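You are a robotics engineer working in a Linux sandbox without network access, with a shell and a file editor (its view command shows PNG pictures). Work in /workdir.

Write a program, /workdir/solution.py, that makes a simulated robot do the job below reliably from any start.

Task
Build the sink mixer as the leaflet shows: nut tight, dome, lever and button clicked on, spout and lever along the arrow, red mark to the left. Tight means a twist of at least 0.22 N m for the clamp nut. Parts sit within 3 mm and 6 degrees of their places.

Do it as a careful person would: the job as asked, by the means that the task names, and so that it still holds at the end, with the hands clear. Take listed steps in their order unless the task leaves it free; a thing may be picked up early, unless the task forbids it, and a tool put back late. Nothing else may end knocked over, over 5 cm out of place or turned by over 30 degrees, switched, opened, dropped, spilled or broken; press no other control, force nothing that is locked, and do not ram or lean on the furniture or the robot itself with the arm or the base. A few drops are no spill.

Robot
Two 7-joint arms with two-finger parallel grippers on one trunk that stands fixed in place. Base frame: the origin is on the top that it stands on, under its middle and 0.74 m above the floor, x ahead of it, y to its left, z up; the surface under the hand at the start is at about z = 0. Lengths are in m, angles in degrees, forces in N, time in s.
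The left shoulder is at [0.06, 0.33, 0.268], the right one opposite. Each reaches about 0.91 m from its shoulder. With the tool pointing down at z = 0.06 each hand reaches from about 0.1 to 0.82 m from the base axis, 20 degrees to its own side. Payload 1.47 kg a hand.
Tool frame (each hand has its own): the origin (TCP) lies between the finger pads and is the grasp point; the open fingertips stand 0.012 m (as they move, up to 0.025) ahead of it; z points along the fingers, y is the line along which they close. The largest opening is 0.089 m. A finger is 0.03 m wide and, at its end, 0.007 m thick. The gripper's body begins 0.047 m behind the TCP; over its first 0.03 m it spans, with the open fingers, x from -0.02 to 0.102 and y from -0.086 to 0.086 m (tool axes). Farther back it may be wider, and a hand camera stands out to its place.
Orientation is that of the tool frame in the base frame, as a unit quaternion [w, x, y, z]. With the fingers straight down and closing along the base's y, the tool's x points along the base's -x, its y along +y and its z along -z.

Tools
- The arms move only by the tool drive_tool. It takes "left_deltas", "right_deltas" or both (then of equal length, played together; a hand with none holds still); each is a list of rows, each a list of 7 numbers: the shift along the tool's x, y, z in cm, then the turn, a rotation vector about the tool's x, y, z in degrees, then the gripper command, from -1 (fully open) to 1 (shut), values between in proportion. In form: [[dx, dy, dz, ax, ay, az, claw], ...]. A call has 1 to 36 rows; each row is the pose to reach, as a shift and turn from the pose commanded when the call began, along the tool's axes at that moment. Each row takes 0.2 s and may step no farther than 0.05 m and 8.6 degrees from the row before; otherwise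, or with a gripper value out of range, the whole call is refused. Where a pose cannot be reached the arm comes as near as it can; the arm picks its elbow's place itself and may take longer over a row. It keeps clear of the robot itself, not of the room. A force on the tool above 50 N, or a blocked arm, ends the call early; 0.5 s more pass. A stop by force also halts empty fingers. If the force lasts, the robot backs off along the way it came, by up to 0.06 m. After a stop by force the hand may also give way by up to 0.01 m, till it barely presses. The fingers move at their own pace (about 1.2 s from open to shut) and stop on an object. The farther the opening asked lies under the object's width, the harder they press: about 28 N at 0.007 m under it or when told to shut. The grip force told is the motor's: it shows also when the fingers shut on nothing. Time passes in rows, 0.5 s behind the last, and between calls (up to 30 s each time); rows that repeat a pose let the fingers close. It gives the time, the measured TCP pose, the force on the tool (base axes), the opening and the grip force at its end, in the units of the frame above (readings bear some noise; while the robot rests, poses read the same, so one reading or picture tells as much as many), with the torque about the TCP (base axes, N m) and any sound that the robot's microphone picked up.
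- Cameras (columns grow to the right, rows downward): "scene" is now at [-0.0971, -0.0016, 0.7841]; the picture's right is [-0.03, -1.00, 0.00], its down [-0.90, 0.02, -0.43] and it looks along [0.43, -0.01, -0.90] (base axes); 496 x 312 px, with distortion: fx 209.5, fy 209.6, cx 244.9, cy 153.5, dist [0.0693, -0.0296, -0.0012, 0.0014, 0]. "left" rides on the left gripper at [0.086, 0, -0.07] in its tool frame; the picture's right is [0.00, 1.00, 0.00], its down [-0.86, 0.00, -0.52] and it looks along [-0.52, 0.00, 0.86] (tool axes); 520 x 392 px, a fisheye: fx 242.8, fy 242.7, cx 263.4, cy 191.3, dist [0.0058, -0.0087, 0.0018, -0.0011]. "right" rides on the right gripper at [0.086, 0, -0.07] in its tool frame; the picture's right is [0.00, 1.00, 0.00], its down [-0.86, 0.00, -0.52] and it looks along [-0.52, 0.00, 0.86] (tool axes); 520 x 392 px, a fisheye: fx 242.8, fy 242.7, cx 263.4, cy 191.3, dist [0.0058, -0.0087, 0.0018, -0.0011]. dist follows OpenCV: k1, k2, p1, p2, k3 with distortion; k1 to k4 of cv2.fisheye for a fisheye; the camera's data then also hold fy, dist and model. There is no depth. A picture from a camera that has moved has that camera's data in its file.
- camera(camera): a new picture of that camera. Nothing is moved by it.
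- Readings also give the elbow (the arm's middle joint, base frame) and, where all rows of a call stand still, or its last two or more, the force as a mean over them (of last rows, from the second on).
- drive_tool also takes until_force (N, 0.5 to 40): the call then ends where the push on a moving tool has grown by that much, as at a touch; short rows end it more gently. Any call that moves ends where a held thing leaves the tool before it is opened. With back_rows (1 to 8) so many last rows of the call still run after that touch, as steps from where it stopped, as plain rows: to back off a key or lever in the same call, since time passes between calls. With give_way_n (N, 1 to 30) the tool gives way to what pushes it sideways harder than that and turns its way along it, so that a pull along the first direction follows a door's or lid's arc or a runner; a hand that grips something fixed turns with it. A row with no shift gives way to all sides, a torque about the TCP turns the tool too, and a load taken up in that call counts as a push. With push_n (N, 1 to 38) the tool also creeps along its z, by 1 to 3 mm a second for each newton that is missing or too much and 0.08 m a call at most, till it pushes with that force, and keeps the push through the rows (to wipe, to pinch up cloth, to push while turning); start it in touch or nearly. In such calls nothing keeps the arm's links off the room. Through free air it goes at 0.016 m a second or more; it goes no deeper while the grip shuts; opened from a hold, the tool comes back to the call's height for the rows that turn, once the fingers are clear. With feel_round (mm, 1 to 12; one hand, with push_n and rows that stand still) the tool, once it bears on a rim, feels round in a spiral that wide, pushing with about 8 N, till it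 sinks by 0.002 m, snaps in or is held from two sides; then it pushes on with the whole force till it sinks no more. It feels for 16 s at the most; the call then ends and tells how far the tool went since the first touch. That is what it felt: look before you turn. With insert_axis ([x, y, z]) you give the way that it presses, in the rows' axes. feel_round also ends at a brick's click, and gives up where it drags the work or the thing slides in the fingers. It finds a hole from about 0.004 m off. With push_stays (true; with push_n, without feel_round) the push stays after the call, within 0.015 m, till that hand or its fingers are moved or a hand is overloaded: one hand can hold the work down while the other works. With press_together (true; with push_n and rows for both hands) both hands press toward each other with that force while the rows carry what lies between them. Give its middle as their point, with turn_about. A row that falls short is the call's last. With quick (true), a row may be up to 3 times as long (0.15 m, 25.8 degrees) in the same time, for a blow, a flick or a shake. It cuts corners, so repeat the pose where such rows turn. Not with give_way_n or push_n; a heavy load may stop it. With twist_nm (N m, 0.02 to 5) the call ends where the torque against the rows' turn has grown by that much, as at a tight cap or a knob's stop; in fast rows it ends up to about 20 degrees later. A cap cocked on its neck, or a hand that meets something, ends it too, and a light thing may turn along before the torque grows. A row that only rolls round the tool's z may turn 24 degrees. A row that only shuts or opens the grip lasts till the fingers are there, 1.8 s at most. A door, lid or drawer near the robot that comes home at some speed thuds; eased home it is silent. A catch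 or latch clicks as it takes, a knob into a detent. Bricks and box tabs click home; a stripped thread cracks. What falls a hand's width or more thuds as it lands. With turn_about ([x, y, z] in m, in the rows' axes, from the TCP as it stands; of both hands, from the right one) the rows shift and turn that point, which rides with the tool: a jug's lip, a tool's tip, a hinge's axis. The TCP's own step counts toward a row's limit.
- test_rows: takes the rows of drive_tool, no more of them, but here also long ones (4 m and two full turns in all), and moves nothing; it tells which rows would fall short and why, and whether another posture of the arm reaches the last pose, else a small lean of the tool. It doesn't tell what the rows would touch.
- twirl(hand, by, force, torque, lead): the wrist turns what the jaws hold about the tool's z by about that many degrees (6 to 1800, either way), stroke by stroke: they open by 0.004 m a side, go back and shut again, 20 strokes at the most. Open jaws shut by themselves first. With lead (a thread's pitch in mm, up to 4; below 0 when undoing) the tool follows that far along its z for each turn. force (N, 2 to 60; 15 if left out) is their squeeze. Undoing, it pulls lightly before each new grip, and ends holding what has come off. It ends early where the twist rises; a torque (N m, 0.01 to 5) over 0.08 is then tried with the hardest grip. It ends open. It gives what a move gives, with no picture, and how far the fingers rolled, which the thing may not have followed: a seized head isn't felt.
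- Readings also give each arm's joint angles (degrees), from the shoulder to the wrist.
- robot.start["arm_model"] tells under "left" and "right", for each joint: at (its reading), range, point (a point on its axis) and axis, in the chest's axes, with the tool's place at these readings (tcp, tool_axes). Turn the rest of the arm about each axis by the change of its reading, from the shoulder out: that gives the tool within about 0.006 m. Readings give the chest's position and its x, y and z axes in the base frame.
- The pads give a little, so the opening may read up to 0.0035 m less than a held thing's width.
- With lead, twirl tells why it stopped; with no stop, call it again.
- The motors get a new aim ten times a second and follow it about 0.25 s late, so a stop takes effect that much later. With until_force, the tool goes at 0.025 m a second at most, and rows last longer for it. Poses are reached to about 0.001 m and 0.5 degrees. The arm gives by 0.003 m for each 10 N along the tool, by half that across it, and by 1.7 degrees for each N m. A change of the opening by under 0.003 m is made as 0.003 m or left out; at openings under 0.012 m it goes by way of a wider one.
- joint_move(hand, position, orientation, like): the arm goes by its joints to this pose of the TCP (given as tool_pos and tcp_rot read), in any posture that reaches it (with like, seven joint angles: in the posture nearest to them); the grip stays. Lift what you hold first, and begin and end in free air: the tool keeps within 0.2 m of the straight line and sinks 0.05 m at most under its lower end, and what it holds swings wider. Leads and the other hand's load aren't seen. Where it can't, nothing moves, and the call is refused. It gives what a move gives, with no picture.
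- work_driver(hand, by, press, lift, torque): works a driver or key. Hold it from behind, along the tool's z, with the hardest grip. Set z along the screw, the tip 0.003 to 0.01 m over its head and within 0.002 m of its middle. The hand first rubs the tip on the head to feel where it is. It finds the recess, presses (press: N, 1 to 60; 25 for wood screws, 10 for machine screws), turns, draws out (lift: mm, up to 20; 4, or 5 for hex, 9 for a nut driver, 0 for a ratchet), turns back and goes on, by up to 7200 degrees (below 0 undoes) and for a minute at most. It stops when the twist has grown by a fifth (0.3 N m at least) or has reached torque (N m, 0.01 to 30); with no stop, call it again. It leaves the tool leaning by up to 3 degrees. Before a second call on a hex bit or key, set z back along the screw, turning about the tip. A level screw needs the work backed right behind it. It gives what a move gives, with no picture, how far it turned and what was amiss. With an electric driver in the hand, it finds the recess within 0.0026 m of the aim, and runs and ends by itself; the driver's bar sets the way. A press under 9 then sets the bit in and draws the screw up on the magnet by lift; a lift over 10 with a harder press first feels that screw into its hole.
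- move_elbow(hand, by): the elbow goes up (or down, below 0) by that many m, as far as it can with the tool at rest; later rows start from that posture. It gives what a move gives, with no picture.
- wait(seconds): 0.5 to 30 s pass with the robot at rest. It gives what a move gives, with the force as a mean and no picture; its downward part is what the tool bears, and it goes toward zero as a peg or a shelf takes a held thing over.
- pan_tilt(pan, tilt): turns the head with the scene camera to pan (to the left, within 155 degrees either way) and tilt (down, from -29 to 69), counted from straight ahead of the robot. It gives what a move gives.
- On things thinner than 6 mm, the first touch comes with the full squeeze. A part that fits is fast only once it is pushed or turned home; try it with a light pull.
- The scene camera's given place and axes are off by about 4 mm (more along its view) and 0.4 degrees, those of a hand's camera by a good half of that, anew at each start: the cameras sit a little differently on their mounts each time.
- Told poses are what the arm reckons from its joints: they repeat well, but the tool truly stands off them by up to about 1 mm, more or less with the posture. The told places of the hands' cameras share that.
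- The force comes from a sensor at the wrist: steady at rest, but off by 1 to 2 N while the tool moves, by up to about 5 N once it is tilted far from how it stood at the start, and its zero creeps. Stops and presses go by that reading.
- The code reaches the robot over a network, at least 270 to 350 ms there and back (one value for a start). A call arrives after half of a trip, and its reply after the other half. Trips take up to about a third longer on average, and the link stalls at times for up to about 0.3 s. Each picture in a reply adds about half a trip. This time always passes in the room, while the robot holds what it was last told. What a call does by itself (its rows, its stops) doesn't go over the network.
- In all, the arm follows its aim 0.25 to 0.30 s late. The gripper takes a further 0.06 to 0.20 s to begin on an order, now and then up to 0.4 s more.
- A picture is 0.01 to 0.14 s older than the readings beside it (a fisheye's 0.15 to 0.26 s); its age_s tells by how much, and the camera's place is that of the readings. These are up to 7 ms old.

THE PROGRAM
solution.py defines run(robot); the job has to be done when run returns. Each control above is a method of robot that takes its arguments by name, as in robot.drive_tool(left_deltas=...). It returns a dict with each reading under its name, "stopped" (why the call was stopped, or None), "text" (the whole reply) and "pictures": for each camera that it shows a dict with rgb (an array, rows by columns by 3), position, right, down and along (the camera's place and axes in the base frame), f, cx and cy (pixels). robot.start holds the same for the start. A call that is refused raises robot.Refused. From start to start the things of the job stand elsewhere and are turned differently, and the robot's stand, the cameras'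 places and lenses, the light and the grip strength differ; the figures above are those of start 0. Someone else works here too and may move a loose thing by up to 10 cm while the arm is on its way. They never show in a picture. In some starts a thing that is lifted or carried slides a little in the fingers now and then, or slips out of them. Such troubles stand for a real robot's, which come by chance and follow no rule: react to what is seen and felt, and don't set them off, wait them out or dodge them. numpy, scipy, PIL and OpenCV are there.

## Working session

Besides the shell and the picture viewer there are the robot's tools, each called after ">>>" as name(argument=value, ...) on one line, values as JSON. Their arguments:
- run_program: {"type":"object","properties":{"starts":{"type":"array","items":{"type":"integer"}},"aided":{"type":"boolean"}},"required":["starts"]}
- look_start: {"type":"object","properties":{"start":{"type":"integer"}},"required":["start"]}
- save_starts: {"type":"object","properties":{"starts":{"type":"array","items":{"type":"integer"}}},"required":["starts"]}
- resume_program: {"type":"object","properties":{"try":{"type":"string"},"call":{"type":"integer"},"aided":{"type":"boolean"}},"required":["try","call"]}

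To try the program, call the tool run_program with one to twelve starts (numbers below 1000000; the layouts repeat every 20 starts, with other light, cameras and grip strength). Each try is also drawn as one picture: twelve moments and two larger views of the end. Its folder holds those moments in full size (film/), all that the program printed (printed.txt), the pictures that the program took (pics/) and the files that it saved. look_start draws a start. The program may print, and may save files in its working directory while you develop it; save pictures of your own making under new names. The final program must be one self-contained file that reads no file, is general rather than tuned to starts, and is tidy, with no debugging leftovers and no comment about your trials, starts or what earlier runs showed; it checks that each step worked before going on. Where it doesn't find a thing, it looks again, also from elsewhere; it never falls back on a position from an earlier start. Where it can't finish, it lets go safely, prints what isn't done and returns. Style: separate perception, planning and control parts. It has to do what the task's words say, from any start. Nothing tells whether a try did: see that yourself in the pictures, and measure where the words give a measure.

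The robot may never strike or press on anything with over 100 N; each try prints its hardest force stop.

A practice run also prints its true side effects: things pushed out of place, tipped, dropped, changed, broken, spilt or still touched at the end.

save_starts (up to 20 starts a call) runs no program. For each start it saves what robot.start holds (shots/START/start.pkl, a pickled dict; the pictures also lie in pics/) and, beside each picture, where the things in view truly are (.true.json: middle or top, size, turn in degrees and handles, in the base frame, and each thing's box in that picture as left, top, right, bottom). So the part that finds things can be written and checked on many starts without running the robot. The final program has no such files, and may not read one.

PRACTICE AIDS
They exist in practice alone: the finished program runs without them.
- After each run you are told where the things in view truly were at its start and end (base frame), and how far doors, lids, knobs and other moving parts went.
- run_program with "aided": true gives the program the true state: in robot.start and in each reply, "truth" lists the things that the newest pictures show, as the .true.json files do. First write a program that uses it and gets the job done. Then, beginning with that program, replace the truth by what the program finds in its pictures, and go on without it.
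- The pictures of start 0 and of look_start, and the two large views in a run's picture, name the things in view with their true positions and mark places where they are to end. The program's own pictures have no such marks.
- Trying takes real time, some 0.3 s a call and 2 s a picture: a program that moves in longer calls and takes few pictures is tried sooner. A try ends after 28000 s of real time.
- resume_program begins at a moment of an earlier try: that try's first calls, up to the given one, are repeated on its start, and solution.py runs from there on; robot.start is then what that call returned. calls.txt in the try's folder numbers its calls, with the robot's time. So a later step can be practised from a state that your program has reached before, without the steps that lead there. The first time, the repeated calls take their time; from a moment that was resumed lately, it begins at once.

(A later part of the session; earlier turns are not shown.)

```bash
cd /workdir && cat src/c_perception.py
```

```text
# ======================================================================================
# Perception
# ======================================================================================

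HOUSING_ROWS = 322, 378  # the gripper's white housing may show from the first row on and fills the second
LENS_RADIUS = 250        # pixels of the fisheye's image circle that are used
PAINTS = ("chrome", "white", "plate", "cream", "brass", "blue", "red", "black")


def camera_pose(picture):
    axes = np.column_stack([picture["right"], picture["down"], picture["along"]])
    return make_pose(picture["position"], Rotation.from_matrix(axes).as_matrix())


@dataclass(eq=False)
class Camera:
    """How a hand camera sits: as told in the tool frame, and its measured departure from that."""
    mount: np.ndarray
    error: np.ndarray = field(default_factory=lambda: np.zeros(6))


def paint_maps(colour):
    """How much each pixel of a white-balanced picture looks like each of the PAINTS."""
    red, green, blue = np.moveaxis(np.log(colour + 0.03), -1, 0)
    cool, light = blue - red, colour.mean(-1)
    grey = ramp(cool, -0.28, -0.1) * ramp(cool, 0.5, 0.3)
    return np.stack([grey * ramp(light, 0.25, 0.45), grey * ramp(light, 0.5, 0.8),
                     grey * ramp(light, 0.8, 0.6), ramp(light, 0.7, 1.0), ramp(green - blue, 0.4, 0.65),
                     ramp(cool, 0.2, 0.5), ramp(red - green, 0.25, 0.5), grey * ramp(light, 0.55, 0.35)], -1)


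def gradients(colour):
    """How hue and lightness change along the picture's rows and down its columns, against the light there."""
    red, green, blue = np.moveaxis(cv2.GaussianBlur(colour, (0, 0), 0.6), -1, 0)
    channels = np.stack([1.5 * (blue - red), 1.5 * (red - green), green], -1)
    window = cv2.getStructuringElement(cv2.MORPH_ELLIPSE, (7, 7))
    light = (cv2.dilate(green, window) + cv2.erode(green, window))[..., None] / 2 + 0.25
    return [cv2.Sobel(channels, cv2.CV_32F, *order, scale=1 / 8) / light for order in ((1, 0), (0, 1))]


def lookup(image, pixels):
    flat = pixels.reshape(-1, pixels.shape[-2], 2).astype(np.float32)
    return cv2.remap(image, flat, None, cv2.INTER_LINEAR).reshape(pixels.shape[:-1] + image.shape[2:])


class View:
    """One picture of a hand camera, with the fingers that stand in it."""

    def __init__(self, picture, camera, tcp, opening):
        self.camera = camera
        self.picture, self.opening = picture, opening  # dev
        self.tool = make_pose(tcp, (camera_pose(picture) @ invert(camera.mount))[:3, :3])
        self.fingers = Thing(Model("fingers", finger_solids(opening)), self.tool)
        self.focal = np.array([picture["f"], picture["fy"]])
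        self.centre = np.array([picture["cx"], picture["cy"]])
        self.distortion = np.r_[1, picture["dist"]][::-1]
        rgb = np.asarray(picture["rgb"], np.float32)
        white = np.median(rgb[HOUSING_ROWS[1]:, 220:300], (0, 1))
        self.colour = rgb / (170 * white / white.mean())
        self.paints = (255 * paint_maps(self.colour)).astype(np.uint8)
        self.gradients = gradients(self.colour)

    @property
    def pose(self):
        return self.tool @ self.camera.mount @ nudge(self.camera.error)

    @property
    def eye(self):
        return self.pose[:3, 3]

    def stress_changes(self, earlier):
        """Fades the paints wherever the picture is like an earlier one from the same place."""
        table = np.c_[list(product(spread(0, 0.7, 0.05), spread(-0.6, 0.6, 0.05))), np.zeros(14 * 24)]
        table = table[self.sees(table, ())]
        drift = cv2.estimateAffine2D(earlier.project(table), self.project(table))[0]
        now, then = (np.log(cv2.GaussianBlur(view.colour, (0, 0), 0.8) + 0.05) for view in (self, earlier))
        change = now - cv2.warpAffine(then, drift, now.shape[1::-1])
        change -= np.median(lookup(change, self.project(table)), 0)
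        change = abs(change[..., 1]) + 2 * abs(change[..., 2] - change[..., 0])
        self.paints = (self.paints * (0.3 + 0.7 * ramp(change, 0.15, 0.35))[..., None]).astype(np.uint8)
        return change  # dev

    def project(self, points):
        seen = apply(invert(self.pose), points)
        radius = norm(seen[..., :2]) + 1e-12
        angle = np.arctan2(radius, seen[..., 2])
        scale = angle * np.polyval(self.distortion, angle ** 2) / radius
        return self.centre + self.focal * seen[..., :2] * scale[..., None]

    def sees(self, points, things):
        pixels = self.project(points)
        seen = (norm(pixels - self.centre) < LENS_RADIUS) & (pixels[:, 1] > 4) & (pixels[:, 1] < HOUSING_ROWS[0])
        for thing in (self.fingers, *things):
            seen[seen] = ~thing.hides(points[seen], self.eye)
        return seen

    def edges(self, thing, others):
        """The thing's visible edge samples in its own frame: rows of a point and a direction."""
        edges = thing.model.edges(apply(invert(thing.pose), self.eye))
        return edges[self.sees(apply(thing.pose, edges[:, :3]), (thing, *others))]

    def trace(self, pose, edges):
        """Where edge samples fall in the picture, and the direction across them there."""
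        pixels = self.project(apply(pose, edges[:, :3]))
        along = self.project(apply(pose, edges[:, :3] + 0.1 * MM * edges[:, 3:])) - pixels
        return pixels, along[..., ::-1] * (-1, 1) / norm(along)[..., None]

    def contrast(self, pixels, across):
        """How much of an edge there is at the pixels that runs square to the given directions."""
        dx, dy = (lookup(image, pixels) for image in self.gradients)
        cos, sin = across[..., :1], across[..., 1:]
        return (norm(dx * cos + dy * sin) - norm(dy * cos - dx * sin)).clip(0)

    def nearest_edges(self, pose, edges, reach):
        """For each edge sample the likeliest edge within so many pixels: place, direction across, weight."""
        pixels, across = self.trace(pose, edges)
        steps = np.linspace(-reach, reach, 25)
        profile = self.contrast(pixels[:, None] + steps[:, None] * across[:, None], across[:, None])
        before, middle, after = profile[:, :-2], profile[:, 1:-1], profile[:, 2:]
        peaks = (middle > before) & (middle >= after)
        merit = peaks * clarity(middle) * np.exp(-(steps[1:-1] / reach) ** 2)
        best = merit.argmax(1)
        return pixels + steps[best + 1, None] * across, across, merit.max(1)


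def clarity(contrast):
    """From 0 for grain and noise to 1 for a plain edge."""
    return contrast ** 2 / (contrast ** 2 + 0.04 ** 2)


def edge_support(views, thing, others=()):
    """The share of the thing's visible edges that the pictures show, nearer pictures counting more."""
    shown = total = 1e-9
    for view in views:
        edges = view.edges(thing, others)
        if len(edges):
            weight = norm(view.eye - thing.position) ** -2
            shown += weight * view.nearest_edges(thing.pose, edges, 1.2)[2].sum()
            total += weight * len(edges)
    return shown / total if total > 1 else 0.0


def paint_evidence(views, thing, others):
    """How well the thing's visible paints show in the pictures, each paint counting the same."""
    points, _, paints = thing.model.skin
    points, total = apply(thing.pose, points), 0
    for view in views:
        seen = view.sees(points, (thing, *others))
        shown = lookup(view.paints, view.project(points)) / 255
        for paint in set(paints):
            total += ((shown[:, PAINTS.index(paint)] - 0.25) * seen)[paints == paint].mean()
    return total


def turn_marks(views, thing, others):
    """An upright cartridge or button, turned about its axis so that its marks lie about where they show."""
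    turns = [Thing(thing.model, thing.pose @ nudge((0, 0, 0, 0, 0, angle))) for angle in range(0, 360, 6)]
    marked = thing.model in (CARTRIDGE, BUTTON) and tilt(thing.pose) < 45
    return max(turns, key=lambda turn: paint_evidence(views, turn, others)) if marked else thing


def read_button(views, thing, others):
    """A button, turned about its axis so that its red and blue halves lie as they show, if they show plainly."""
    cap = np.array([(x, y, 16) for x, y in product(around(5.5, 0.5), repeat=2) if np.hypot(x, y) < 5.6]) * MM
    points = apply(thing.pose, cap)
    seen = np.concatenate([view.sees(points, (thing, *others)) for view in views])
    if thing.model is not BUTTON or seen.sum() < len(cap) / 2:
        return thing
    colours = np.log(np.concatenate([lookup(view.colour, view.project(points)) for view in views])[seen] + 0.03)
    cap = np.tile(cap, (len(views), 1))[seen]

    def match(angle, shift):
        sides = np.tanh((cap @ spin("z", angle)[:, 1] / MM - shift) / 0.8)
        return np.corrcoef(sides, colours[:, 2] - colours[:, 0])[0, 1], angle

    _, rough = max(match(angle, 0) for angle in range(0, 360, 10))
    merit, angle = max(match(rough + angle, shift) for angle, shift in product(around(10, 0.5), around(1, 0.5)))
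    LOG("button", round(merit, 2), wrap(angle))
    return Thing(BUTTON, thing.pose @ nudge((0, 0, 0, 0, 0, angle))) if merit > 0.93 else thing


def best_edges(views, thing, ranges, others=(), frame=None):
    """The thing, nudged by that mix of six ranges (in the frame, else its own) whose edges show best."""
    frame = thing.pose if frame is None else frame
    poses = frame @ np.array([nudge(change) for change in product(*ranges)]) @ invert(frame) @ thing.pose
    score = np.zeros(len(poses))
    for view in views:
        edges = view.edges(thing, others)
        if len(edges):
            score += clarity(view.contrast(*view.trace(poses, edges))).sum(1) / norm(view.eye - thing.position) ** 2
    return Thing(thing.model, poses[score.argmax()]) if score.any() else thing


def around(reach, step):
    count = round(reach / step)
    return np.arange(-count, count + 1) * step


def fit_edges(views, thing, leeway, others=(), frame=None, camera=None, reaches=(4, 3, 2, 2, 1.5, 1.5)):
    """The thing, moved till its edges lie on those in the pictures.

    leeway tells how far it may be off in each of the six ways of nudge, in the given frame or
    else its own. If a camera is given, how that sits is measured along with it.
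    """
    frame = thing.pose if frame is None else frame
    leeway = np.r_[leeway, (3, 3, 4, 0.3, 0.3, 0.3) if camera else (0,) * 6]
    free = np.flatnonzero(leeway)
    change = np.r_[np.zeros(6), camera.error if camera else np.zeros(6)]

    def moved(change):
        if camera:
            camera.error = change[6:]
        return Thing(thing.model, frame @ nudge(change[:6]) @ invert(frame) @ thing.pose)

    def misses(change):
        pose = moved(change).pose
        return np.concatenate([((view.project(apply(pose, edges[:, :3])) - found) * across).sum(1)
                               for view, edges, found, across, _ in matches])

    visible = [(view, edges) for view in views if len(edges := view.edges(thing, others))]
    for reach in reaches if visible else ():
        matches = [(view, edges, *view.nearest_edges(moved(change).pose, edges, reach)) for view, edges in visible]
        miss = misses(change)
        slopes = np.column_stack([(misses(change + 0.01 * np.eye(12)[i]) - miss) / 0.01 for i in free])
        merit, step = np.concatenate([match[-1] for match in matches]), np.zeros(len(free))
        for _ in range(5):
            weighted = slopes.T * merit / (1 + ((miss + slopes @ step) / (0.3 * reach)) ** 2)
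            step = -np.linalg.solve(weighted @ slopes + np.diag(leeway[free] ** -2.0),
                                    weighted @ miss + change[free] / leeway[free] ** 2)
        change[free] += step
    return moved(change)


class Overview:
    """Pictures laid onto level planes, to search a stretch of the table for a model's paints."""
    COARSE = 5

    def __init__(self, views, low, high, cell, screens=()):
        self.views, self.cell, self.screens, self.levels = views, cell, screens, {}
        counts = np.ceil((np.asarray(high) - low) / cell / self.COARSE).astype(int)
        self.coarse = low + (np.moveaxis(np.indices(counts), 0, -1) + 0.5) * self.COARSE * cell
        self.grid = self.enlarged(self.coarse)

    def enlarged(self, image):
        return cv2.resize(image.astype(np.float32), None, fx=self.COARSE, fy=self.COARSE)

    def level(self, height):
        """The maps of all paints at about this height, as the nearest pictures show them."""
        index = round(height / self.cell)
        if index not in self.levels:
            points = np.dstack([self.coarse, np.full(self.coarse.shape[:2], index * self.cell)])
            paints, total = 0, 1e-6
            for view in self.views:
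                seen = view.sees(points.reshape(-1, 3), self.screens).reshape(points.shape[:2])
                weight = (self.enlarged(seen) > 0.99) * self.enlarged(norm(points - view.eye) ** -4)
                paints = paints + lookup(view.paints, self.enlarged(view.project(points))) * weight[..., None]
                total = total + weight
            self.levels[index] = np.ascontiguousarray(np.moveaxis(paints, -1, 0) / total, np.uint8)
        return self.levels[index]

    def scores(self, marks, margin):
        """For each cell, the weighted sum of the paints that lie at the marks round it."""
        points, paints, weights = marks
        rows, columns = np.array(self.grid.shape[:2]) - 2 * margin
        total = np.zeros((rows, columns), np.float32)
        cells = np.round(points[:, :2] / self.cell).astype(int) + margin
        for (i, j), height, paint, weight in zip(cells, points[:, 2], paints, weights):
            total += np.float32(weight / 255) * self.level(height)[paint, i:i + rows, j:j + columns]
        return total

    def search(self, model, rest, headings=None, count=4):
        """The best places for a model that lies in the pose rest, turned any way: (score, thing) pairs."""
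        points, paints, weights = stencil(model, rest)
        middle = np.r_[(points[:, :2].min(0) + points[:, :2].max(0)) / 2, 0]
        radius = norm((points - middle)[:, :2]).max()
        if headings is None:
            step = min(30, np.degrees(2.5 * self.cell / radius))
            headings = spread(0, 360, step) if Thing(model, rest).has_heading else [0]
        margin = int(radius / self.cell) + 1
        maps = np.array([self.scores(((points - middle) @ spin("z", angle).T, paints, weights), margin)
                         for angle in headings])
        best, found = maps.max(0), []
        for _ in range(count):
            i, j = np.unravel_index(best.argmax(), best.shape)
            place = make_pose(np.r_[self.grid[i + margin, j + margin], 0], spin("z", headings[maps[:, i, j].argmax()]))
            found.append((float(best[i, j]), Thing(model, place @ shifted(rest, -middle))))
            cv2.circle(best, (int(j), int(i)), int(0.02 / self.cell), -1, -1)
        return found


def stencil(model, rest):
    """Marks for a lying model: its paints where it shows from above, and their lack just beside it."""
< truncated lines 293-357 >
...earch(BODY, np.eye(4), count=1)[0]
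    body = fit_edges(views, body, (10, 10, 0, 0, 0, 5), reaches=(20, 14, 10, 8, 5))
    return body if score > 0.5 else None


def calibrate(views, body):
    """Measures how the views' camera sits, and returns the body as that camera's arm reckons it."""
    body = fit_edges(views, body, (10, 10, 0, 0, 0, 5), reaches=(12, 8, 5))
    body = fit_edges(views, body, (10, 10, 0, 0, 0, 5), camera=views[0].camera, reaches=(6, 5, 4, 3, 2, 1.5, 1.5))
    return body if edge_support(views, body) > 0.35 else None


def find_leaflet(views, body):
    """The leaflet, which stands somewhere behind the body and faces the robot."""
    overview = Overview(views, body.position[:2] - (0.15, 0.6), body.position[:2] + (0.65, 0.6), 6 * MM, [body])
    found = overview.search(LEAFLET_FOOT, np.eye(4), headings=around(24, 2), count=6)
    upright = make_pose(axes=spin("x", 90))
    fits = [fit_edges(views, Thing(LEAFLET, foot.pose @ upright), (15, 0, 15, 0, 3, 0), [body], reaches=(12, 8, 5, 3, 2))
            for _, foot in found]
    support, best = max((edge_support(views, fit, [body]), index) for index, fit in enumerate(fits))
    return fits[best] if support > 0.2 else None


def overlaps(thing, others):
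    upper = thing.points[thing.points[:, 2] > thing.middle[2]]
    return any((other.distance(upper) < 3 * MM).mean() > 0.2 for other in others)


def find_part(overview, model, rests, known):
    """The best-fitting thing of this model that lies in one of the given ways, apart from known things."""
    found = [pair for rest in rests for pair in overview.search(model, rest, count=6)]
    found = [(score, thing) for score, thing in sorted(found, key=lambda pair: -pair[0])
             if score > 0.3 and not overlaps(thing, known)]
    best, merit = None, 0.2
    for score, thing in found[:4]:
        if score > 0.75 * found[0][0] or not best:
            thing = settle(overview.views, thing, known)
            support = edge_support(nearest_views(overview.views, thing, known), thing, known)
            LOG("cand", model.name, round(score, 2), round(support, 2), thing.position * 1000, round(heading(thing.pose[:, 0]), 1))
            if support > 0.3 and score * support > merit:
                best, merit = thing, score * support
    return best


def find_rest(rings):
    """The wooden rest, where two slip rings still lie on it."""
    first, second = (ring.position for ring in rings)
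    if min(first[2], second[2]) > 0.01 and norm(first - second) < 0.1:
        return Thing(RING_REST, make_pose((first + second) * (0.5, 0.5, 0), spin("z", heading(first - second))))


def measure_body(view, body, others):
    """The body as the arm reckons it in its present posture."""
    return fit_edges([view], body, (0.7, 0.7, 0.7, 0.1, 0.1, 0.1), others, make_pose(view.tool[:3, 3]),
                     reaches=(3, 2, 1.5, 1.5))


def measure_held(views, thing, others):
    """Where a thing is that the first view's hand holds; it may have slid and swung between the pads."""
    axes, twist = views[0].tool[:3, :3], 0 if thing.model.round or thing.model is BUTTON else 3
    pads = make_pose(thing.position, axes)
    kept = fit_edges(views, thing, (2, 0.5, 0.25, 0.2, 0.3, twist), others, pads)
    slid = best_edges(views, thing, (around(15, 1), [0], around(15, 1.5), [0], around(15, 3), [0]), others, pads)
    slid = fit_edges(views, slid, (3, 0.5, 3, 0.2, 3, twist), others, make_pose(slid.position, axes))
    supports = [edge_support(views, fit, others) for fit in (kept, slid)]
    LOG("held", thing.model.name, np.round(supports, 2), *(offset(pads, make_pose(f.position, f.pose[:3, :3] @ thing.pose[:3, :3].T @ pads[:3, :3])) for f in (kept, slid)))
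    if max(supports) > 0.15:
        moved = supports[1] > 1.2 * supports[0] or norm(kept.position - thing.position) > 2 * MM
        return read_button(views, slid if moved else kept, others)


def measure_seated(views, thing, others, reach):
    """A part on the mixer, which may have stayed up to reach above its expected pose; None if it doesn't show."""
    def support(fit):
        return edge_support(views, fit, others) if paint_share(views, fit, others) > 0.17 else 0

    def guess(height, droop=0):
        return Thing(thing.model, raised(thing.pose, height) @ nudge((droop / 3, 0, 0, 0, droop, 0)))

    def astray(guesses):
        ranges = (around(8, 2),) * 3 + (around(20, 10),) * 2 + ([0],)
        fits = [fit_edges(views, best_edges(views, each, ranges, others), (2, 2, 2, 5, 5, twist), others)
                for each in guesses]
        return [fit for fit in fits if fit.gap(others) > min(0, kept.gap(others)) - 2 * MM]

    twist = 0 if thing.model.round else 5
    kept = fit_edges(views, thing, (0.3, 0.3, 1, 0.5, 0.5, twist), others, reaches=(3, 2, 1.5, 1.5))
    fits = [kept, *astray([max(map(guess, np.arange(0, reach, 2 * MM)), key=support)])]
    if max(map(support, fits)) < 0.33:
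        fits += astray(guess(height, droop) for height, droop in product(spread(0, reach, 0.01), (0, 25, 45)))
    best = max(fits, key=lambda fit: support(fit) * (1.25 if fit is kept else 1))
    LOG("seated", thing.model.name, np.round([support(kept), max(map(support, fits[1:]), default=0)], 2), offset(thing.pose, kept.pose), offset(thing.pose, best.pose), round(paint_share(views, best, others), 2))
    return read_button(views, best, others) if support(best) > 0.28 else None


def measure_swing(views, spout, others):
    """The built-in spout, which may have been swung round from its expected pose."""
    spout = max((Thing(SPOUT, turned(spout.pose, angle)) for angle in around(60, 1.5)),
                key=lambda candidate: edge_support(views, candidate, others))
    return fit_edges(views, spout, (0, 0, 0, 0, 0, 3), others)


def rests(part, levels, fallen=False):
    """The poses in which the part can lie on these levels."""
    falls = [spin("y", pitch) @ spin("x", roll) for roll, pitch in part.falls if fallen]
    ways = [np.eye(4)] + [make_pose((0, 0, -(part.model.points @ axes[2]).min()), axes) for axes in falls]
    return [raised(way, level) for level in levels for way in ways]


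def upright_rests(part):
    """How a part is laid out: on the table, or a slip ring on its rest."""
    return rests(part, (0.018, 0) if part.model is SLIP_RING else (0,))


def find_again(overview, part, before, others):
    """A loose part measured anew: where it lay, unless it shows clearly better elsewhere; None if it doesn't show."""
    def support(fit):
        return edge_support(nearest_views(overview.views, fit, others), fit, others) if fit else 0

    ways = [shifted(before.pose, before.position * (-1, -1, 0))] + upright_rests(part)[1:]
    there, elsewhere = settle(overview.views, before, others), find_part(overview, part.model, ways, others)
    LOG("again", part.model.name, round(support(there), 2), round(support(elsewhere), 2))
    return there if support(there) > max(0.2, 0.85 * support(elsewhere)) else elsewhere


def laid_flat(part, pose):
    """The pose set down on the table, and tipped into a way in which the part lies flat if one is near."""
    rolls = spin("z", [0] if part.model in (SPOUT, LEVER) else range(360))
    ups = np.concatenate([rolls @ rest[2, :3] for rest in rests(part, (0,), fallen=True)])
    axes, up = pose[:3, :3], pose[:3, :3] @ ups[np.argmax(ups @ pose[2, :3])]
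    if up[2] > 0.9:
        axes = Rotation.align_vectors([(0, 0, 1)], [up])[0].as_matrix() @ axes
    return make_pose((*pose[:2, 3], max(0, -(part.model.points @ axes[2]).min())), axes)


def rolled(thing, about_x, about_y):
    """The thing turned over about its middle."""
    middle = make_pose(thing.model.points.mean(0))
    return Thing(thing.model, thing.pose @ middle @ nudge((0, 0, 0, about_x, about_y, 0)) @ invert(middle))


def could_lie(part, thing, others):
    """Whether a part could stay in this pose, flat on the table or leaning on something."""
    gap, lowest = thing.gap(others), thing.points[:, 2].min()
    flat = lowest < 3 * MM and any(abs(tilt(thing.pose) - tilt(rest)) < 6 for rest in rests(part, (0,), fallen=True))
    return gap > -4 * MM and lowest > -3 * MM and (flat or gap < 4 * MM)


def likeness(views, thing, others):
    """How much the pictures look like the thing, going by the two worst of those that have a fair sight of it."""
    views = [view for view in nearest_views(views, thing, others)
             if len(view.edges(thing, others)) > 0.2 * len(thing.model.edges(view.eye))]
    worst = sorted(edge_support([view], thing, others) for view in views)[:2]
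    return np.mean(worst) ** 2 * paint_share(views, thing, others) if len(worst) == 2 else 0.0


def guess_fallen(overview, part, last_seen, others, count):
    """So many rough guesses at how a fallen part lies, on the table, on the plate or in between."""
    guesses = [(0.3 * norm(thing.position - last_seen) - score, thing)
               for rest in rests(part, (0, 0.015, 0.03), fallen=True)
               for score, thing in overview.search(part.model, rest, count=count // 2)]
    return [thing for _, thing in sorted(guesses, key=lambda pair: pair[0]) if not overlaps(thing, others)][:count]


def fit_fallen(views, part, guesses, others):
    """The fits that grow out of guesses at a fallen part: (merit, thing) pairs, the best first."""
    leaning, fits = [tumble(views, guess, others) for guess in guesses], []
    flat = [settle(views, Thing(part.model, raised(laid_flat(part, thing.pose), level)), others)
            for thing, level in product(guesses + leaning, (0, 0.03)) if abs(thing.points[:, 2].min() - level) < 8 * MM]
    for thing in flat + leaning:
        merit = likeness(views, thing, others) * (1.2 if thing in flat else 1)
        merit *= 1 if could_lie(part, thing, others) else 0.5
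        LOG("fallen", part.model.name, np.round(merit, 2), could_lie(part, thing, others), thing.middle * 1000, round(tilt(thing.pose)))
        if not any(norm(other.position - thing.position) < 0.02 for other in others if other.model in PART_MODELS):
            fits.append((merit, thing))
    return sorted(fits, key=lambda fit: -fit[0])


class Scene:
    """What is known of the table."""

    def __init__(self):
        self.bodies = {}        # for each arm, the mixer's body as that arm reckons it
        self.fixtures = list(ROBOT_FIXTURES)
        self.loose = {}         # the parts that are still to be built in
        self.built = {}         # the parts on the mixer, with their poses in the body's frame
        self.last_seen = {}     # where parts went missing

    def mixer(self, hand="left", without=None):
        body = self.bodies[hand]
        return [body] + [Thing(part.model, body.pose @ pose) for part, pose in self.built.items() if part is not without]

    def others(self, part, hand="left"):
        """Everything on the table but the part."""
        loose = [thing for other, thing in self.loose.items() if other is not part]
        return self.mixer(hand, part) + self.fixtures + loose

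    def top(self, without=None):
        """The height of the mixer's highest point."""
        return max(thing.points[:, 2].max() for thing in self.mixer(without=without))

    def mount(self, part, height, yaw=0):
        self.loose.pop(part, None)
        self.built[part] = make_pose((0, 0, height), spin("z", yaw))

    def overview(self, views):
        return Overview(views, np.array([-0.1, -0.75]), (0.85, 0.75), 3 * MM, self.mixer() + self.fixtures)

    def take_stock(self, views):
        """Finds the parts as they were laid out, the largest first."""
        overview = self.overview(views)
        for part in sorted(PARTS, key=lambda part: -len(part.model.points) * part.model.step ** 2):
            if thing := find_part(overview, part.model, upright_rests(part), self.others(part)):
                self.loose[part] = thing
        rings = [thing for thing in self.loose.values() if thing.model is SLIP_RING]
        if len(rings) == 2 and (rest := find_rest(rings)):
            self.fixtures.append(rest)

    def surroundings(self, views, thing, margin, hand):
        """An overview of the table round a thing."""
        middle = thing.middle[:2]
        reach = norm(thing.points[:, :2] - middle).max() + margin
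        return Overview(views, middle - reach, middle + reach, 2.5 * MM, self.mixer(hand))

    def forget(self, part):
        """Counts a loose part as missing."""
        self.last_seen[part] = self.loose.pop(part).position

    def follow(self, part, view, hand):
        """Measures a loose part anew from close by; tells whether it is still where it was."""
        before, others = self.loose[part], self.others(part, hand)
        thing = find_again(self.surroundings([view], before, 0.12, hand), part, before, others)
        SAVE("look " + part.model.name, view=view, thing=thing, before=before, others=others)
        if not thing:
            self.forget(part)
            raise Trouble(f"the {part.model.name} is no longer where it was seen")
        self.loose[part] = thing
        change = offset(before.pose, thing.pose)
        LOG("closely", part.model.name, change)
        return norm(change[:3]) < 6 and norm(change[3:]) < 12

    def track(self, views):
        """Brings the places of all loose parts up to date."""
        overview = self.overview(views)
        for part, before in list(self.loose.items()):
            if thing := find_again(overview, part, before, self.others(part)):
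                LOG("tracked", part.model.name, (thing.position - before.position) * 1000)
                self.loose[part] = thing
            else:
                self.forget(part)

    def suspects(self, part, views):
        """What could be a missing part, the likeliest first."""
        others, found = self.others(part), []
        guesses = guess_fallen(self.overview(views), part, self.last_seen.get(part, MEETING), others, 12)
        for merit, thing in fit_fallen(views, part, guesses, others):
            if merit > 0.015 and all(norm(thing.middle - other.middle) > 0.05 for other in found):
                found.append(thing)
        return found[:3]

    def confirm(self, part, suspect, views, hand):
        """Tells from close by whether the suspect is the part, and notes how it lies."""
        others = self.others(part, hand)
        guesses = [rolled(suspect, *turn) for turn in ((0, 0), (90, 0), (180, 0), (-90, 0), (0, 90), (0, 180), (0, -90))]
        guesses += guess_fallen(self.surroundings(views, suspect, 0.05, hand), part, suspect.position, others, 5)
        fits = fit_fallen(views, part, guesses, others)
        SAVE("confirm " + part.model.name, views=views, suspect=suspect, thing=fits[0][1] if fits else None, others=others)
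        if fits and fits[0][0] > 0.045:
            thing = fits[0][1]
            self.loose[part] = rolled(thing, 180, 0) if part.model is SLIP_RING and tilt(thing.pose) > 90 else thing
        return part in self.loose
```

```bash
cd /workdir && cat src/d_planning.py
```

```text
# ======================================================================================
# Planning
# ======================================================================================

SHOULDERS = {"left": np.array([0.06, 0.33, 0.268]), "right": np.array([0.06, -0.33, 0.268])}
UPPER_ARM, FOREARM, WRIST = np.array([[0.0525, 0, 0.293], [-0.0775, 0, 0.3425], [-0.076, 0, 0.2468]])
JOINT_RANGES = np.array([[-160, 160], [-110, 110], [-110, 110], [30, 174], [-110, 110], [0, 170], [-167, 167]])
MIRROR = {"left": -1, "right": 1}
OTHER = {"left": "right", "right": "left"}
WIDEST = 0.0887         # the opening of a gripper
LEANS = (0, 15, -15, 25, -30, -45)
TRAVEL_HEIGHT = 0.28    # an empty hand clears everything on the table
LOOK_HEIGHT = 0.08      # above a grasp
HOVER = 0.02            # above the mixer
MEETING = np.array([0.45, 0, 0.36])     # where one hand gives a part to the other
STANDOFF = 0.1


def pointing_down(yaw, lean=0):
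    """Tool axes with the camera opposite the heading yaw; a positive lean lowers the camera's side."""
    return spin("z", yaw) @ spin("y", -lean) @ np.diag([-1.0, 1.0, -1.0])


def backed(pose, distance):
    return pose @ make_pose((0, 0, -distance))


def tool_pose(hand, joints):
    s, q = MIRROR[hand], joints
    upper = spin("z", s * q[0]) @ spin("y", q[1]) @ spin("z", s * q[2])
    lower = upper @ spin("y", q[3])
    wrist = lower @ spin("z", s * q[4]) @ spin("y", q[5])
    return make_pose(SHOULDERS[hand] + upper @ UPPER_ARM + lower @ FOREARM + wrist @ WRIST,
                     wrist @ spin("z", s * q[6] - 180))


def posture(hand, pose):
    """Joint angles that reach the pose with the elbow up and the wrist least twisted, or None."""
    s = MIRROR[hand]
    q7, back = np.array(list(product(range(-166, 167, 2), (1, -1)))).T
    wrist = pose[:3, :3] @ spin("z", 180 - s * q7)
    span = pose[:3, 3] - wrist @ WRIST - SHOULDERS[hand]
    local = np.einsum("nji,nj->ni", wrist, span)
    upper, lower = norm(UPPER_ARM), norm(FOREARM)
    with np.errstate(invalid="ignore"):
        bend = np.arccos((norm(span) ** 2 - upper ** 2 - lower ** 2) / (2 * upper * lower))
        q4 = np.degrees(bend + np.arcsin(UPPER_ARM[0] / upper) - np.arcsin(FOREARM[0] / lower))
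        arm = spin("y", -q4) @ UPPER_ARM + FOREARM
        q5 = np.degrees(np.arcsin(-local[:, 1] / arm[:, 0]))
    q6 = np.degrees(np.arctan2(arm[:, 0] * np.cos(np.radians(q5)), arm[:, 2]) - np.arctan2(local[:, 0], local[:, 2]))
    shoulder = wrist @ spin("y", -q6) @ spin("z", -q5) @ spin("y", -q4)
    q2 = back * np.degrees(np.arccos(np.clip(shoulder[:, 2, 2], -1, 1)))
    q1 = np.degrees(np.arctan2(back * shoulder[:, 1, 2], back * shoulder[:, 0, 2]))
    q3 = np.degrees(np.arctan2(back * shoulder[:, 2, 1], -back * shoulder[:, 2, 0]))
    joints = np.c_[s * q1, q2, s * q3, q4, s * q5, wrap(q6), q7]
    joints = joints[np.all((joints > JOINT_RANGES[:, 0]) & (joints < JOINT_RANGES[:, 1]), 1)]
    return joints[np.argmin(abs(joints[:, 2]) + abs(joints[:, 4]))] if len(joints) else None


def strain(hand, poses):
    """A cost for following the poses in turn; infinite if one is out of reach or the wrist would jump."""
    joints = [posture(hand, pose) for pose in poses]
    if any(row is None for row in joints) or abs(np.diff(joints, axis=0))[:, 4:].max() > 60:
        return np.inf
    worst = abs(np.array(joints)).max(0)
    return 4 * ramp(worst[6], 140, 167) + 3 * ramp(worst[3], 160, 174) + ((worst[[2, 4]] / 30) ** 2).sum()


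def from_shoulder(hand, position):
    return (position - SHOULDERS[hand]) * (1, 1, 0)


def remoteness(hand, position):
    """A cost for working at this place with this hand: far from its shoulder, or near the other arm."""
    return 6 * norm(from_shoulder(hand, position)) + 30 * ramp(norm(from_shoulder(OTHER[hand], position)), 0.3, 0.2)


def stage_over(hand, pose):
    """Where an empty hand arrives from afar: above the pose, though not too near its own shoulder."""
    away = from_shoulder(hand, pose[:3, 3])
    return shifted(pose, away * max(0, 0.3 / norm(away) - 1) + (0, 0, max(0, TRAVEL_HEIGHT - pose[2, 3])))


class Obstacles:
    """Points on all the things that a hand and its load have to keep clear of."""

    def __init__(self, things):
        points = np.concatenate([thing.points for thing in things])
        self.points = points[np.unique(np.round(points / (2.5 * MM)), axis=0, return_index=True)[1]]

    def gap(self, *things):
        gaps = [0.05]
        for thing in things:
            points, own = apply(invert(thing.pose), self.points), thing.model.points
            near = points[np.all((points > own.min(0) - 0.03) & (points < own.max(0) + 0.03), 1)]
            gaps += [thing.model.distance(near).min()] if len(near) else []
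        return min(gaps)


def round_trip(hand, place):
    """Poses that turn the hand three quarters round at this place, in the way that its wrist allows."""
    first = heading(from_shoulder(hand, place)) - MIRROR[hand] * 45
    return [make_pose(place, pointing_down(first - MIRROR[hand] * turn)) for turn in range(0, 271, 45)]


def vantage(point, obstacles):
    """A hand and a place near above the point, where it has room to look from all sides, if there is one."""
    inward = unit((MEETING - point)[:2] - (0.1, 0))
    choices = [(hand, np.r_[point[:2] + shift * inward, height])
               for hand, shift, height in product(HANDS, (0, 0.04, 0.08, 0.13, 0.2), (0.13, 0.17, 0.21, 0.25, 0.29))]
    for hand, place in sorted(choices, key=lambda choice: remoteness(*choice) + 15 * norm(choice[1] - point)):
        poses = round_trip(hand, place)
        poses = [stage_over(hand, poses[0]), (stage_over(hand, poses[0]) + poses[0]) / 2, *poses]
        if obstacles.gap(*(Thing(hand_model(WIDEST), pose) for pose in poses)) > HOVER and strain(hand, poses) < 12:
            return hand, place
    return None, None


def sweep(start, end, turn):
    """Poses at the start's height that lead to above the end, turning about the vertical on the way."""
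    way = (end - start)[:3, 3] * (1, 1, 0)
    count = int(max(norm(way) / 0.025, abs(turn) / 8)) + 1
    return [shifted(turned(start, turn * share), way * share) for share in np.linspace(0, 1, count + 1)]


def route(start, end, turn, hand, load, obstacles):
    """A carrying path that rises just as far as it has to; the load's pose is given in the tool frame."""
    path, height = [], 0.025
    for pose in sweep(start, end, turn):
        while height < 0.3:
            lifted = raised(pose, height)
            if obstacles.gap(Thing(hand, lifted), Thing(load.model, lifted @ load.pose)) > 0.9 * HOVER:
                break
            height += 0.01
        if path and lifted[2, 3] > path[-1][2, 3] + MM:
            path.append(raised(path[-1], lifted[2, 3] - path[-1][2, 3]))
        path.append(lifted)
    return path + [end]


@dataclass(eq=False)
class Transfer:
    """How a hand takes a part and where it goes with it."""
    hand: str
    grip: np.ndarray        # the tool's pose in the part's frame
    width: float
    opening: float
    cost: float
    turn: float = None      # of the part, if it goes straight to the mixer
    path: tuple = ()        # the tool's way in outline, from the grasp on
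    meeting: np.ndarray = None      # a fallen part's pose where the other hand takes it
    relay: "Transfer" = None        # how that hand takes it


def grips(part):
    """The ways to hold an upright part: (cost, width, the tool's pose in the part's frame)."""
    for hold in part.holds:
        for yaw, lean in product((0, 180) if hold.along else range(0, 360, 15), LEANS):
            axes = pointing_down(yaw, lean)
            off_centre = 0 if hold.along else 9 * MM * np.sign(lean)
            corner = (15 * MM - abs(off_centre)) * abs(np.sin(np.radians(lean)))
            tips = np.array([hold.along, 0, hold.tips + corner]) - axes[:, 0] * off_centre
            cost = hold.cost + abs(lean) / 5 + (0 if part.facing is None else abs(wrap(yaw - part.facing)) / 30)
            yield cost, hold.width, make_pose(tips - axes[:, 2] * fingertip(hold.width), axes)


def pinches(part, thing):
    """The ways to hold a fallen part from above, in the form that grips gives."""
    down = -thing.pose[2, :3]
    for pinch in part.pinches:
        lines = np.outer((1, -1), pinch.across) if pinch.across else spin("z", range(0, 360, 15))[:, :, 1]
        for across, lean, depth in product(lines[abs(lines @ down) < 0.2], LEANS, (7, 5, 3, 1)):
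            ahead = unit(down - across * (across @ down))
            axes = np.column_stack([np.cross(across, ahead), across, ahead]) @ spin("y", lean)
            tips = np.array([pinch.along, 0, pinch.height]) + ahead * depth * MM
            yield abs(lean) / 5 - depth / 2, pinch.width, make_pose(tips - axes[:, 2] * fingertip(pinch.width), axes)


def grasps(choices, thing, obstacles, failed=()):
    """Transfers for those choices of a grip that have room and are unlike the failed ones, the cheapest first."""
    itself, found = Obstacles([thing]), []
    for cost, width, grip in choices:
        pose = thing.pose @ grip
        closed = Thing(hand_model(width + 0.004), pose)
        if pose[2, 2] > -0.5 or closed.points[:, 2].min() < 0:
            continue
        if itself.gap(closed) < 0.5 * MM or itself.gap(Thing(hand_model(width - 0.006), pose)) > -1.5 * MM:
            continue
        for room, cramped in ((0.018, 0), (0.008, 3)):
            hand = hand_model(width + room)
            gap = min(obstacles.gap(Thing(hand, raised(pose, height))) for height in (0, 0.04, LOOK_HEIGHT))
            if gap > 2.5 * MM and itself.gap(Thing(hand, pose)) > 2 * MM:
                cost += cramped + 6 * ramp(gap, 0.012, 0.002)
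                found += [Transfer(side, grip, width, width + room, cost + remoteness(side, pose[:3, 3]))
                          for side in HANDS
                          if not any(side == tried and abs(offset(pose, other)).max() < 20 for tried, other in failed)]
                break
    return sorted(found, key=lambda transfer: transfer.cost)


def cheapest(transfers, thing, obstacles, onward, slack=0):
    """The best of the transfers, give or take the slack, each completed in the ways that onward yields."""
    best, least = None, np.inf
    for transfer in transfers:
        if transfer.cost + slack >= least:
            break
        grasp = thing.pose @ transfer.grip
        stage = stage_over(transfer.hand, grasp)
        halfway = Thing(hand_model(transfer.opening), (stage + raised(grasp, LOOK_HEIGHT)) / 2)
        if obstacles.gap(halfway) > 5 * MM and strain(transfer.hand, [stage, grasp]) < np.inf:
            for whole in onward(transfer, grasp):
                whole.cost += strain(whole.hand, [stage, *whole.path]) if whole.cost < least else 0
                if whole.cost < least:
                    best, least = whole, whole.cost
    return best


def plan_transfer(part, thing, goal, obstacles, failed):
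    """How to bring an upright part to the goal pose."""
    needed = float(wrap(heading(goal[:, 0]) - heading(thing.pose[:, 0])))

    def onward(transfer, grasp):
        for turn in (0, 45, -45, 90, -90) if part.model.round else (needed, needed - np.copysign(360, needed)):
            end = make_pose(goal[:3, 3], spin("z", heading(thing.pose[:, 0]) + turn)) @ transfer.grip
            if obstacles.gap(Thing(hand_model(transfer.width + 0.01), end)) > 2 * MM:
                path = (grasp, *sweep(raised(grasp, 0.04), end, turn)[::3], raised(end, 0.1), end)
                yield replace(transfer, turn=turn, path=path, cost=transfer.cost + abs(turn) / 90)

    return cheapest(grasps(grips(part), thing, obstacles, failed), thing, obstacles, onward)


def plan_swivel(spout, thing, turn, obstacles, failed):
    """How to swing the built-in spout round by its far end."""
    def onward(transfer, grasp):
        path = [turned(thing.pose, angle) @ transfer.grip for angle in np.linspace(0, turn, 12)]
        hand = hand_model(transfer.opening)
        if obstacles.gap(*(Thing(hand, pose) for pose in path + [raised(path[-1], LOOK_HEIGHT)])) > 5 * MM:
            yield replace(transfer, path=tuple(path))

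    choices = grips(replace(spout, holds=(Hold(0.024, 0.024, along=0.135),), facing=None))
    return cheapest(grasps(choices, thing, obstacles, failed), thing, obstacles, onward)


def meetings(left, right):
    """Poses of a part in which the two hands, with these grips on it, come from their own sides."""
    across = unit(right[:3, 2] - left[:3, 2])
    up = unit(np.cross(across, left[:3, 0] + left[:3, 1] / 3))
    for roll in range(0, 360, 20):
        axes = spin("y", roll) @ np.array([np.cross(across, up), across, up])
        if (axes @ left[:3, 2])[2] < 0.05 and (axes @ right[:3, 2])[2] < 0.05:
            yield make_pose(MEETING - axes @ (left + right)[:3, 3] / 2, axes)


def plan_righting(part, thing, obstacles, failed):
    """How to pick a fallen part up and give it to the other hand, which can then hold it upright."""
    takes = [take for take in sorted(grips(part), key=lambda take: take[0]) if abs(take[2][2, 2]) > 0.99]

    def onward(transfer, grasp):
        giver = Obstacles([Thing(hand_model(transfer.width + room), transfer.grip) for room in (0, 0.01)])
        for cost, width, grip in takes:
            gap = giver.gap(*(Thing(hand_model(width + room), backed(grip, distance))
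                              for room, distance in ((0, 0), (0.014, 0), (0.014, 0.02), (0.014, 0.05))))
            if gap > 2 * MM:
                both = {transfer.hand: transfer.grip, OTHER[transfer.hand]: grip}
                options = [(sum(strain(hand, [backed(pose @ both[hand], STANDOFF), pose @ both[hand]])
                                for hand in HANDS), pose) for pose in meetings(both["left"], both["right"])]
                effort, meeting = min(options, key=lambda option: option[0], default=(np.inf, None))
                cost += transfer.cost + 3 * ramp(gap, 0.01, 0.002) + effort / 10
                yield replace(transfer, cost=cost, path=(grasp,), meeting=meeting,
                              relay=Transfer(OTHER[transfer.hand], grip, width, width + 0.014, 0))

    return cheapest(grasps(pinches(part, thing), thing, obstacles, failed), thing, obstacles, onward, slack=5)


def plan_shift(part, thing, obstacles, failed):
    """How to take a part in any way at all, so as to lay it where there is more room."""
    transfers = grasps([*grips(part), *pinches(part, thing)], thing, obstacles, failed)
    return cheapest(transfers, thing, obstacles, lambda transfer, grasp: [replace(transfer, path=(grasp,))])


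def free_spot(part, hand, tool, load, opening, obstacles):
    """Where to put a held part, with room round it: the tool's pose there and its turn on the way."""
    now = laid_flat(part, tool @ load.pose)
    spots = product(np.arange(0.2, 0.53, 0.04), np.arange(-0.44, 0.45, 0.04), (0, 45, -45, 90, -90, 135, -135))
    spots = [(np.array([x, y, 0]), turn) for x, y, turn in spots if norm(from_shoulder(hand, (x, y, 0))) > 0.28]
    spots.sort(key=lambda spot: remoteness(hand, spot[0]) + 6 * norm(spot[0] - now[:3, 3]) + abs(spot[1]) / 60)
    for room in (0.028, 0.008):
        for place, turn in spots:
            stood = Thing(load.model, shifted(turned(now, turn), (place - now[:3, 3]) * (1, 1, 0)))
            end = stood.pose @ invert(load.pose)
            if (obstacles.gap(stood) > room
                    and obstacles.gap(*(Thing(hand_model(opening), raised(end, z)) for z in (0, 0.05, 0.1))) > room / 2
                    and strain(hand, [*sweep(tool, end, turn)[::3], end]) < 8):
                return end, turn
    raise Trouble(f"there is no free place for the {load.model.name}")
```

```bash
cd /workdir && timeout 550 python3 t_plan.py
```

```text
 0 |base l y150 l25 t0 c9 |slip l y-90 l-0 t0 c3 |spou l y-0 l-0 t87 c4 |slip l y-90 l-0 t0 c3 |cart r y180 l-0 t80 c6 |nut r y-120 l-0 t0 c4 |dome r y-15 l25 t0 c7 |leve r y-0 l-0 t16 c3 |butt r y-30 l-0 t-108 c5 17s
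 1 |base r y15 l-0 t0 c4 |slip l y-90 l15 t45 c8 |spou l y-0 l-0 t-81 c4 |slip l y-90 l-0 t0 c3 |cart l y180 l-0 t-171 c6 |nut r y60 l15 t0 c8 |dome r y-120 l-0 t0 c5 |leve r y-0 l-0 t-75 c4 |butt r y-30 l-0 t93 c3 18s
 2 |base r y-120 l-0 t0 c4 |slip l y-90 l-0 t0 c4 |spou l y-0 l-0 t-155 c5 |slip l y-90 l-0 t0 c7 |cart l y180 l-0 t3 c7 |nut r y-45 l-0 t0 c3 |dome l y-0 l-0 t0 c3 |leve r y-0 l-0 t10 c4 |butt r y-30 l-0 t-95 c6 20s
 3 |base l y-105 l25 t0 c12 |slip l y-90 l-0 t0 c5 |spou r y-0 l-0 t90 c5 |slip l y-90 l-0 t0 c3 |cart r y105 l-0 t-81 c12 |nut r y15 l25 t0 c11 |dome r y135 l-0 t0 c3 |leve r y-0 l-0 t-79 c4 |butt r y-15 l-0 t-150 c5 20s
 5 |base l y105 l-0 t0 c3 |slip l y-75 l25 t0 c11 |spou l y-0 l-0 t72 c5 |slip l y-90 l15 t0 c8 |cart r y180 l-15 t1 c8 |nut r y-165 l15 t0 c7 |dome NONE |leve r y-0 l-0 t-164 c12 |butt r y180 l-0 t52 c3 21s
 6 |base l y135 l15 t0 c5 |slip l y-75 l15 t0 c8 |spou r y-0 l-0 t-98 c5 |slip l y-90 l-0 t90 c5 |cart r y-75 l15 t-164 c14 |nut r y-75 l25 t0 c9 |dome l y135 l-0 t0 c4 |leve r y-0 l-0 t-111 c4 |butt r y30 l15 t20 c6 26s
 7 |base l y-60 l-0 t0 c3 |slip l y-75 l25 t0 c8 |spou l y-0 l-0 t-102 c4 |slip l y-90 l-0 t0 c3 |cart r y-120 l25 t-306 c31 |nut r y15 l15 t0 c5 |dome r y-120 l15 t0 c6 |leve r y15 l-0 t-28 c5 |butt r y90 l15 t97 c7 21s
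 9 |base r y-120 l-0 t0 c3 |slip l y-90 l-0 t0 c3 |spou l y-0 l-0 t19 c4 |slip r y90 l-0 t-45 c5 |cart l y-150 l-0 t-52 c7 |nut r y120 l25 t0 c7 |dome r y-75 l-0 t45 c3 |leve r y30 l-0 t169 c9 |butt r y-30 l-0 t-93 c5 18s
12 |base r y-120 l-0 t0 c2 |slip l y-90 l-0 t0 c3 |spou l y-0 l-0 t112 c4 |slip l y-90 l-0 t0 c3 |cart l y-165 l-0 t-154 c6 |nut r y-15 l15 t0 c6 |dome r y135 l-0 t0 c3 |leve r y-0 l-0 t90 c3 |butt r y-45 l15 t-93 c7 17s
13 |base l y180 l15 t45 c7 |slip l y90 l-0 t0 c3 |spou l y-0 l-0 t-99 c4 |slip l y-90 l-0 t0 c4 |cart NONE |nut r y180 l25 t0 c10 |dome r y-75 l-0 t0 c3 |leve l y30 l-0 t154 c9 |butt r y90 l15 t68 c7 17s
16 |base l y-15 l-0 t0 c3 |slip l y-90 l-0 t0 c4 |spou l y-0 l-0 t-81 c4 |slip l y-90 l-0 t0 c2 |cart r y180 l-0 t108 c5 |nut r y-135 l15 t0 c6 |dome r y-75 l-0 t0 c4 |leve r y15 l-0 t150 c5 |butt r y-75 l-0 t34 c3 18s
19 |base l y-30 l-0 t0 c3 |slip l y45 l15 t0 c8 |spou l y-0 l-0 t-114 c5 |slip l y30 l25 t0 c11 |cart r y180 l-0 t255 c6 |nut r y165 l25 t0 c12 |dome r y150 l-0 t0 c2 |leve r y-0 l-0 t-99 c5 |butt r y180 l-0 t125 c4 18s
 4 |base r y-75 l25 t0 c8 |slip l y30 l15 t-45 c9 |spou l y-0 l-0 t-80 c5 |slip l y-30 l15 t0 c8 |cart l y180 l-0 t-208 c6 |nut r y-90 l25 t0 c9 |dome r y60 l25 t0 c8 |leve r y-0 l-0 t-121 c4 |butt r y165 l15 t172 c9 20s
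```

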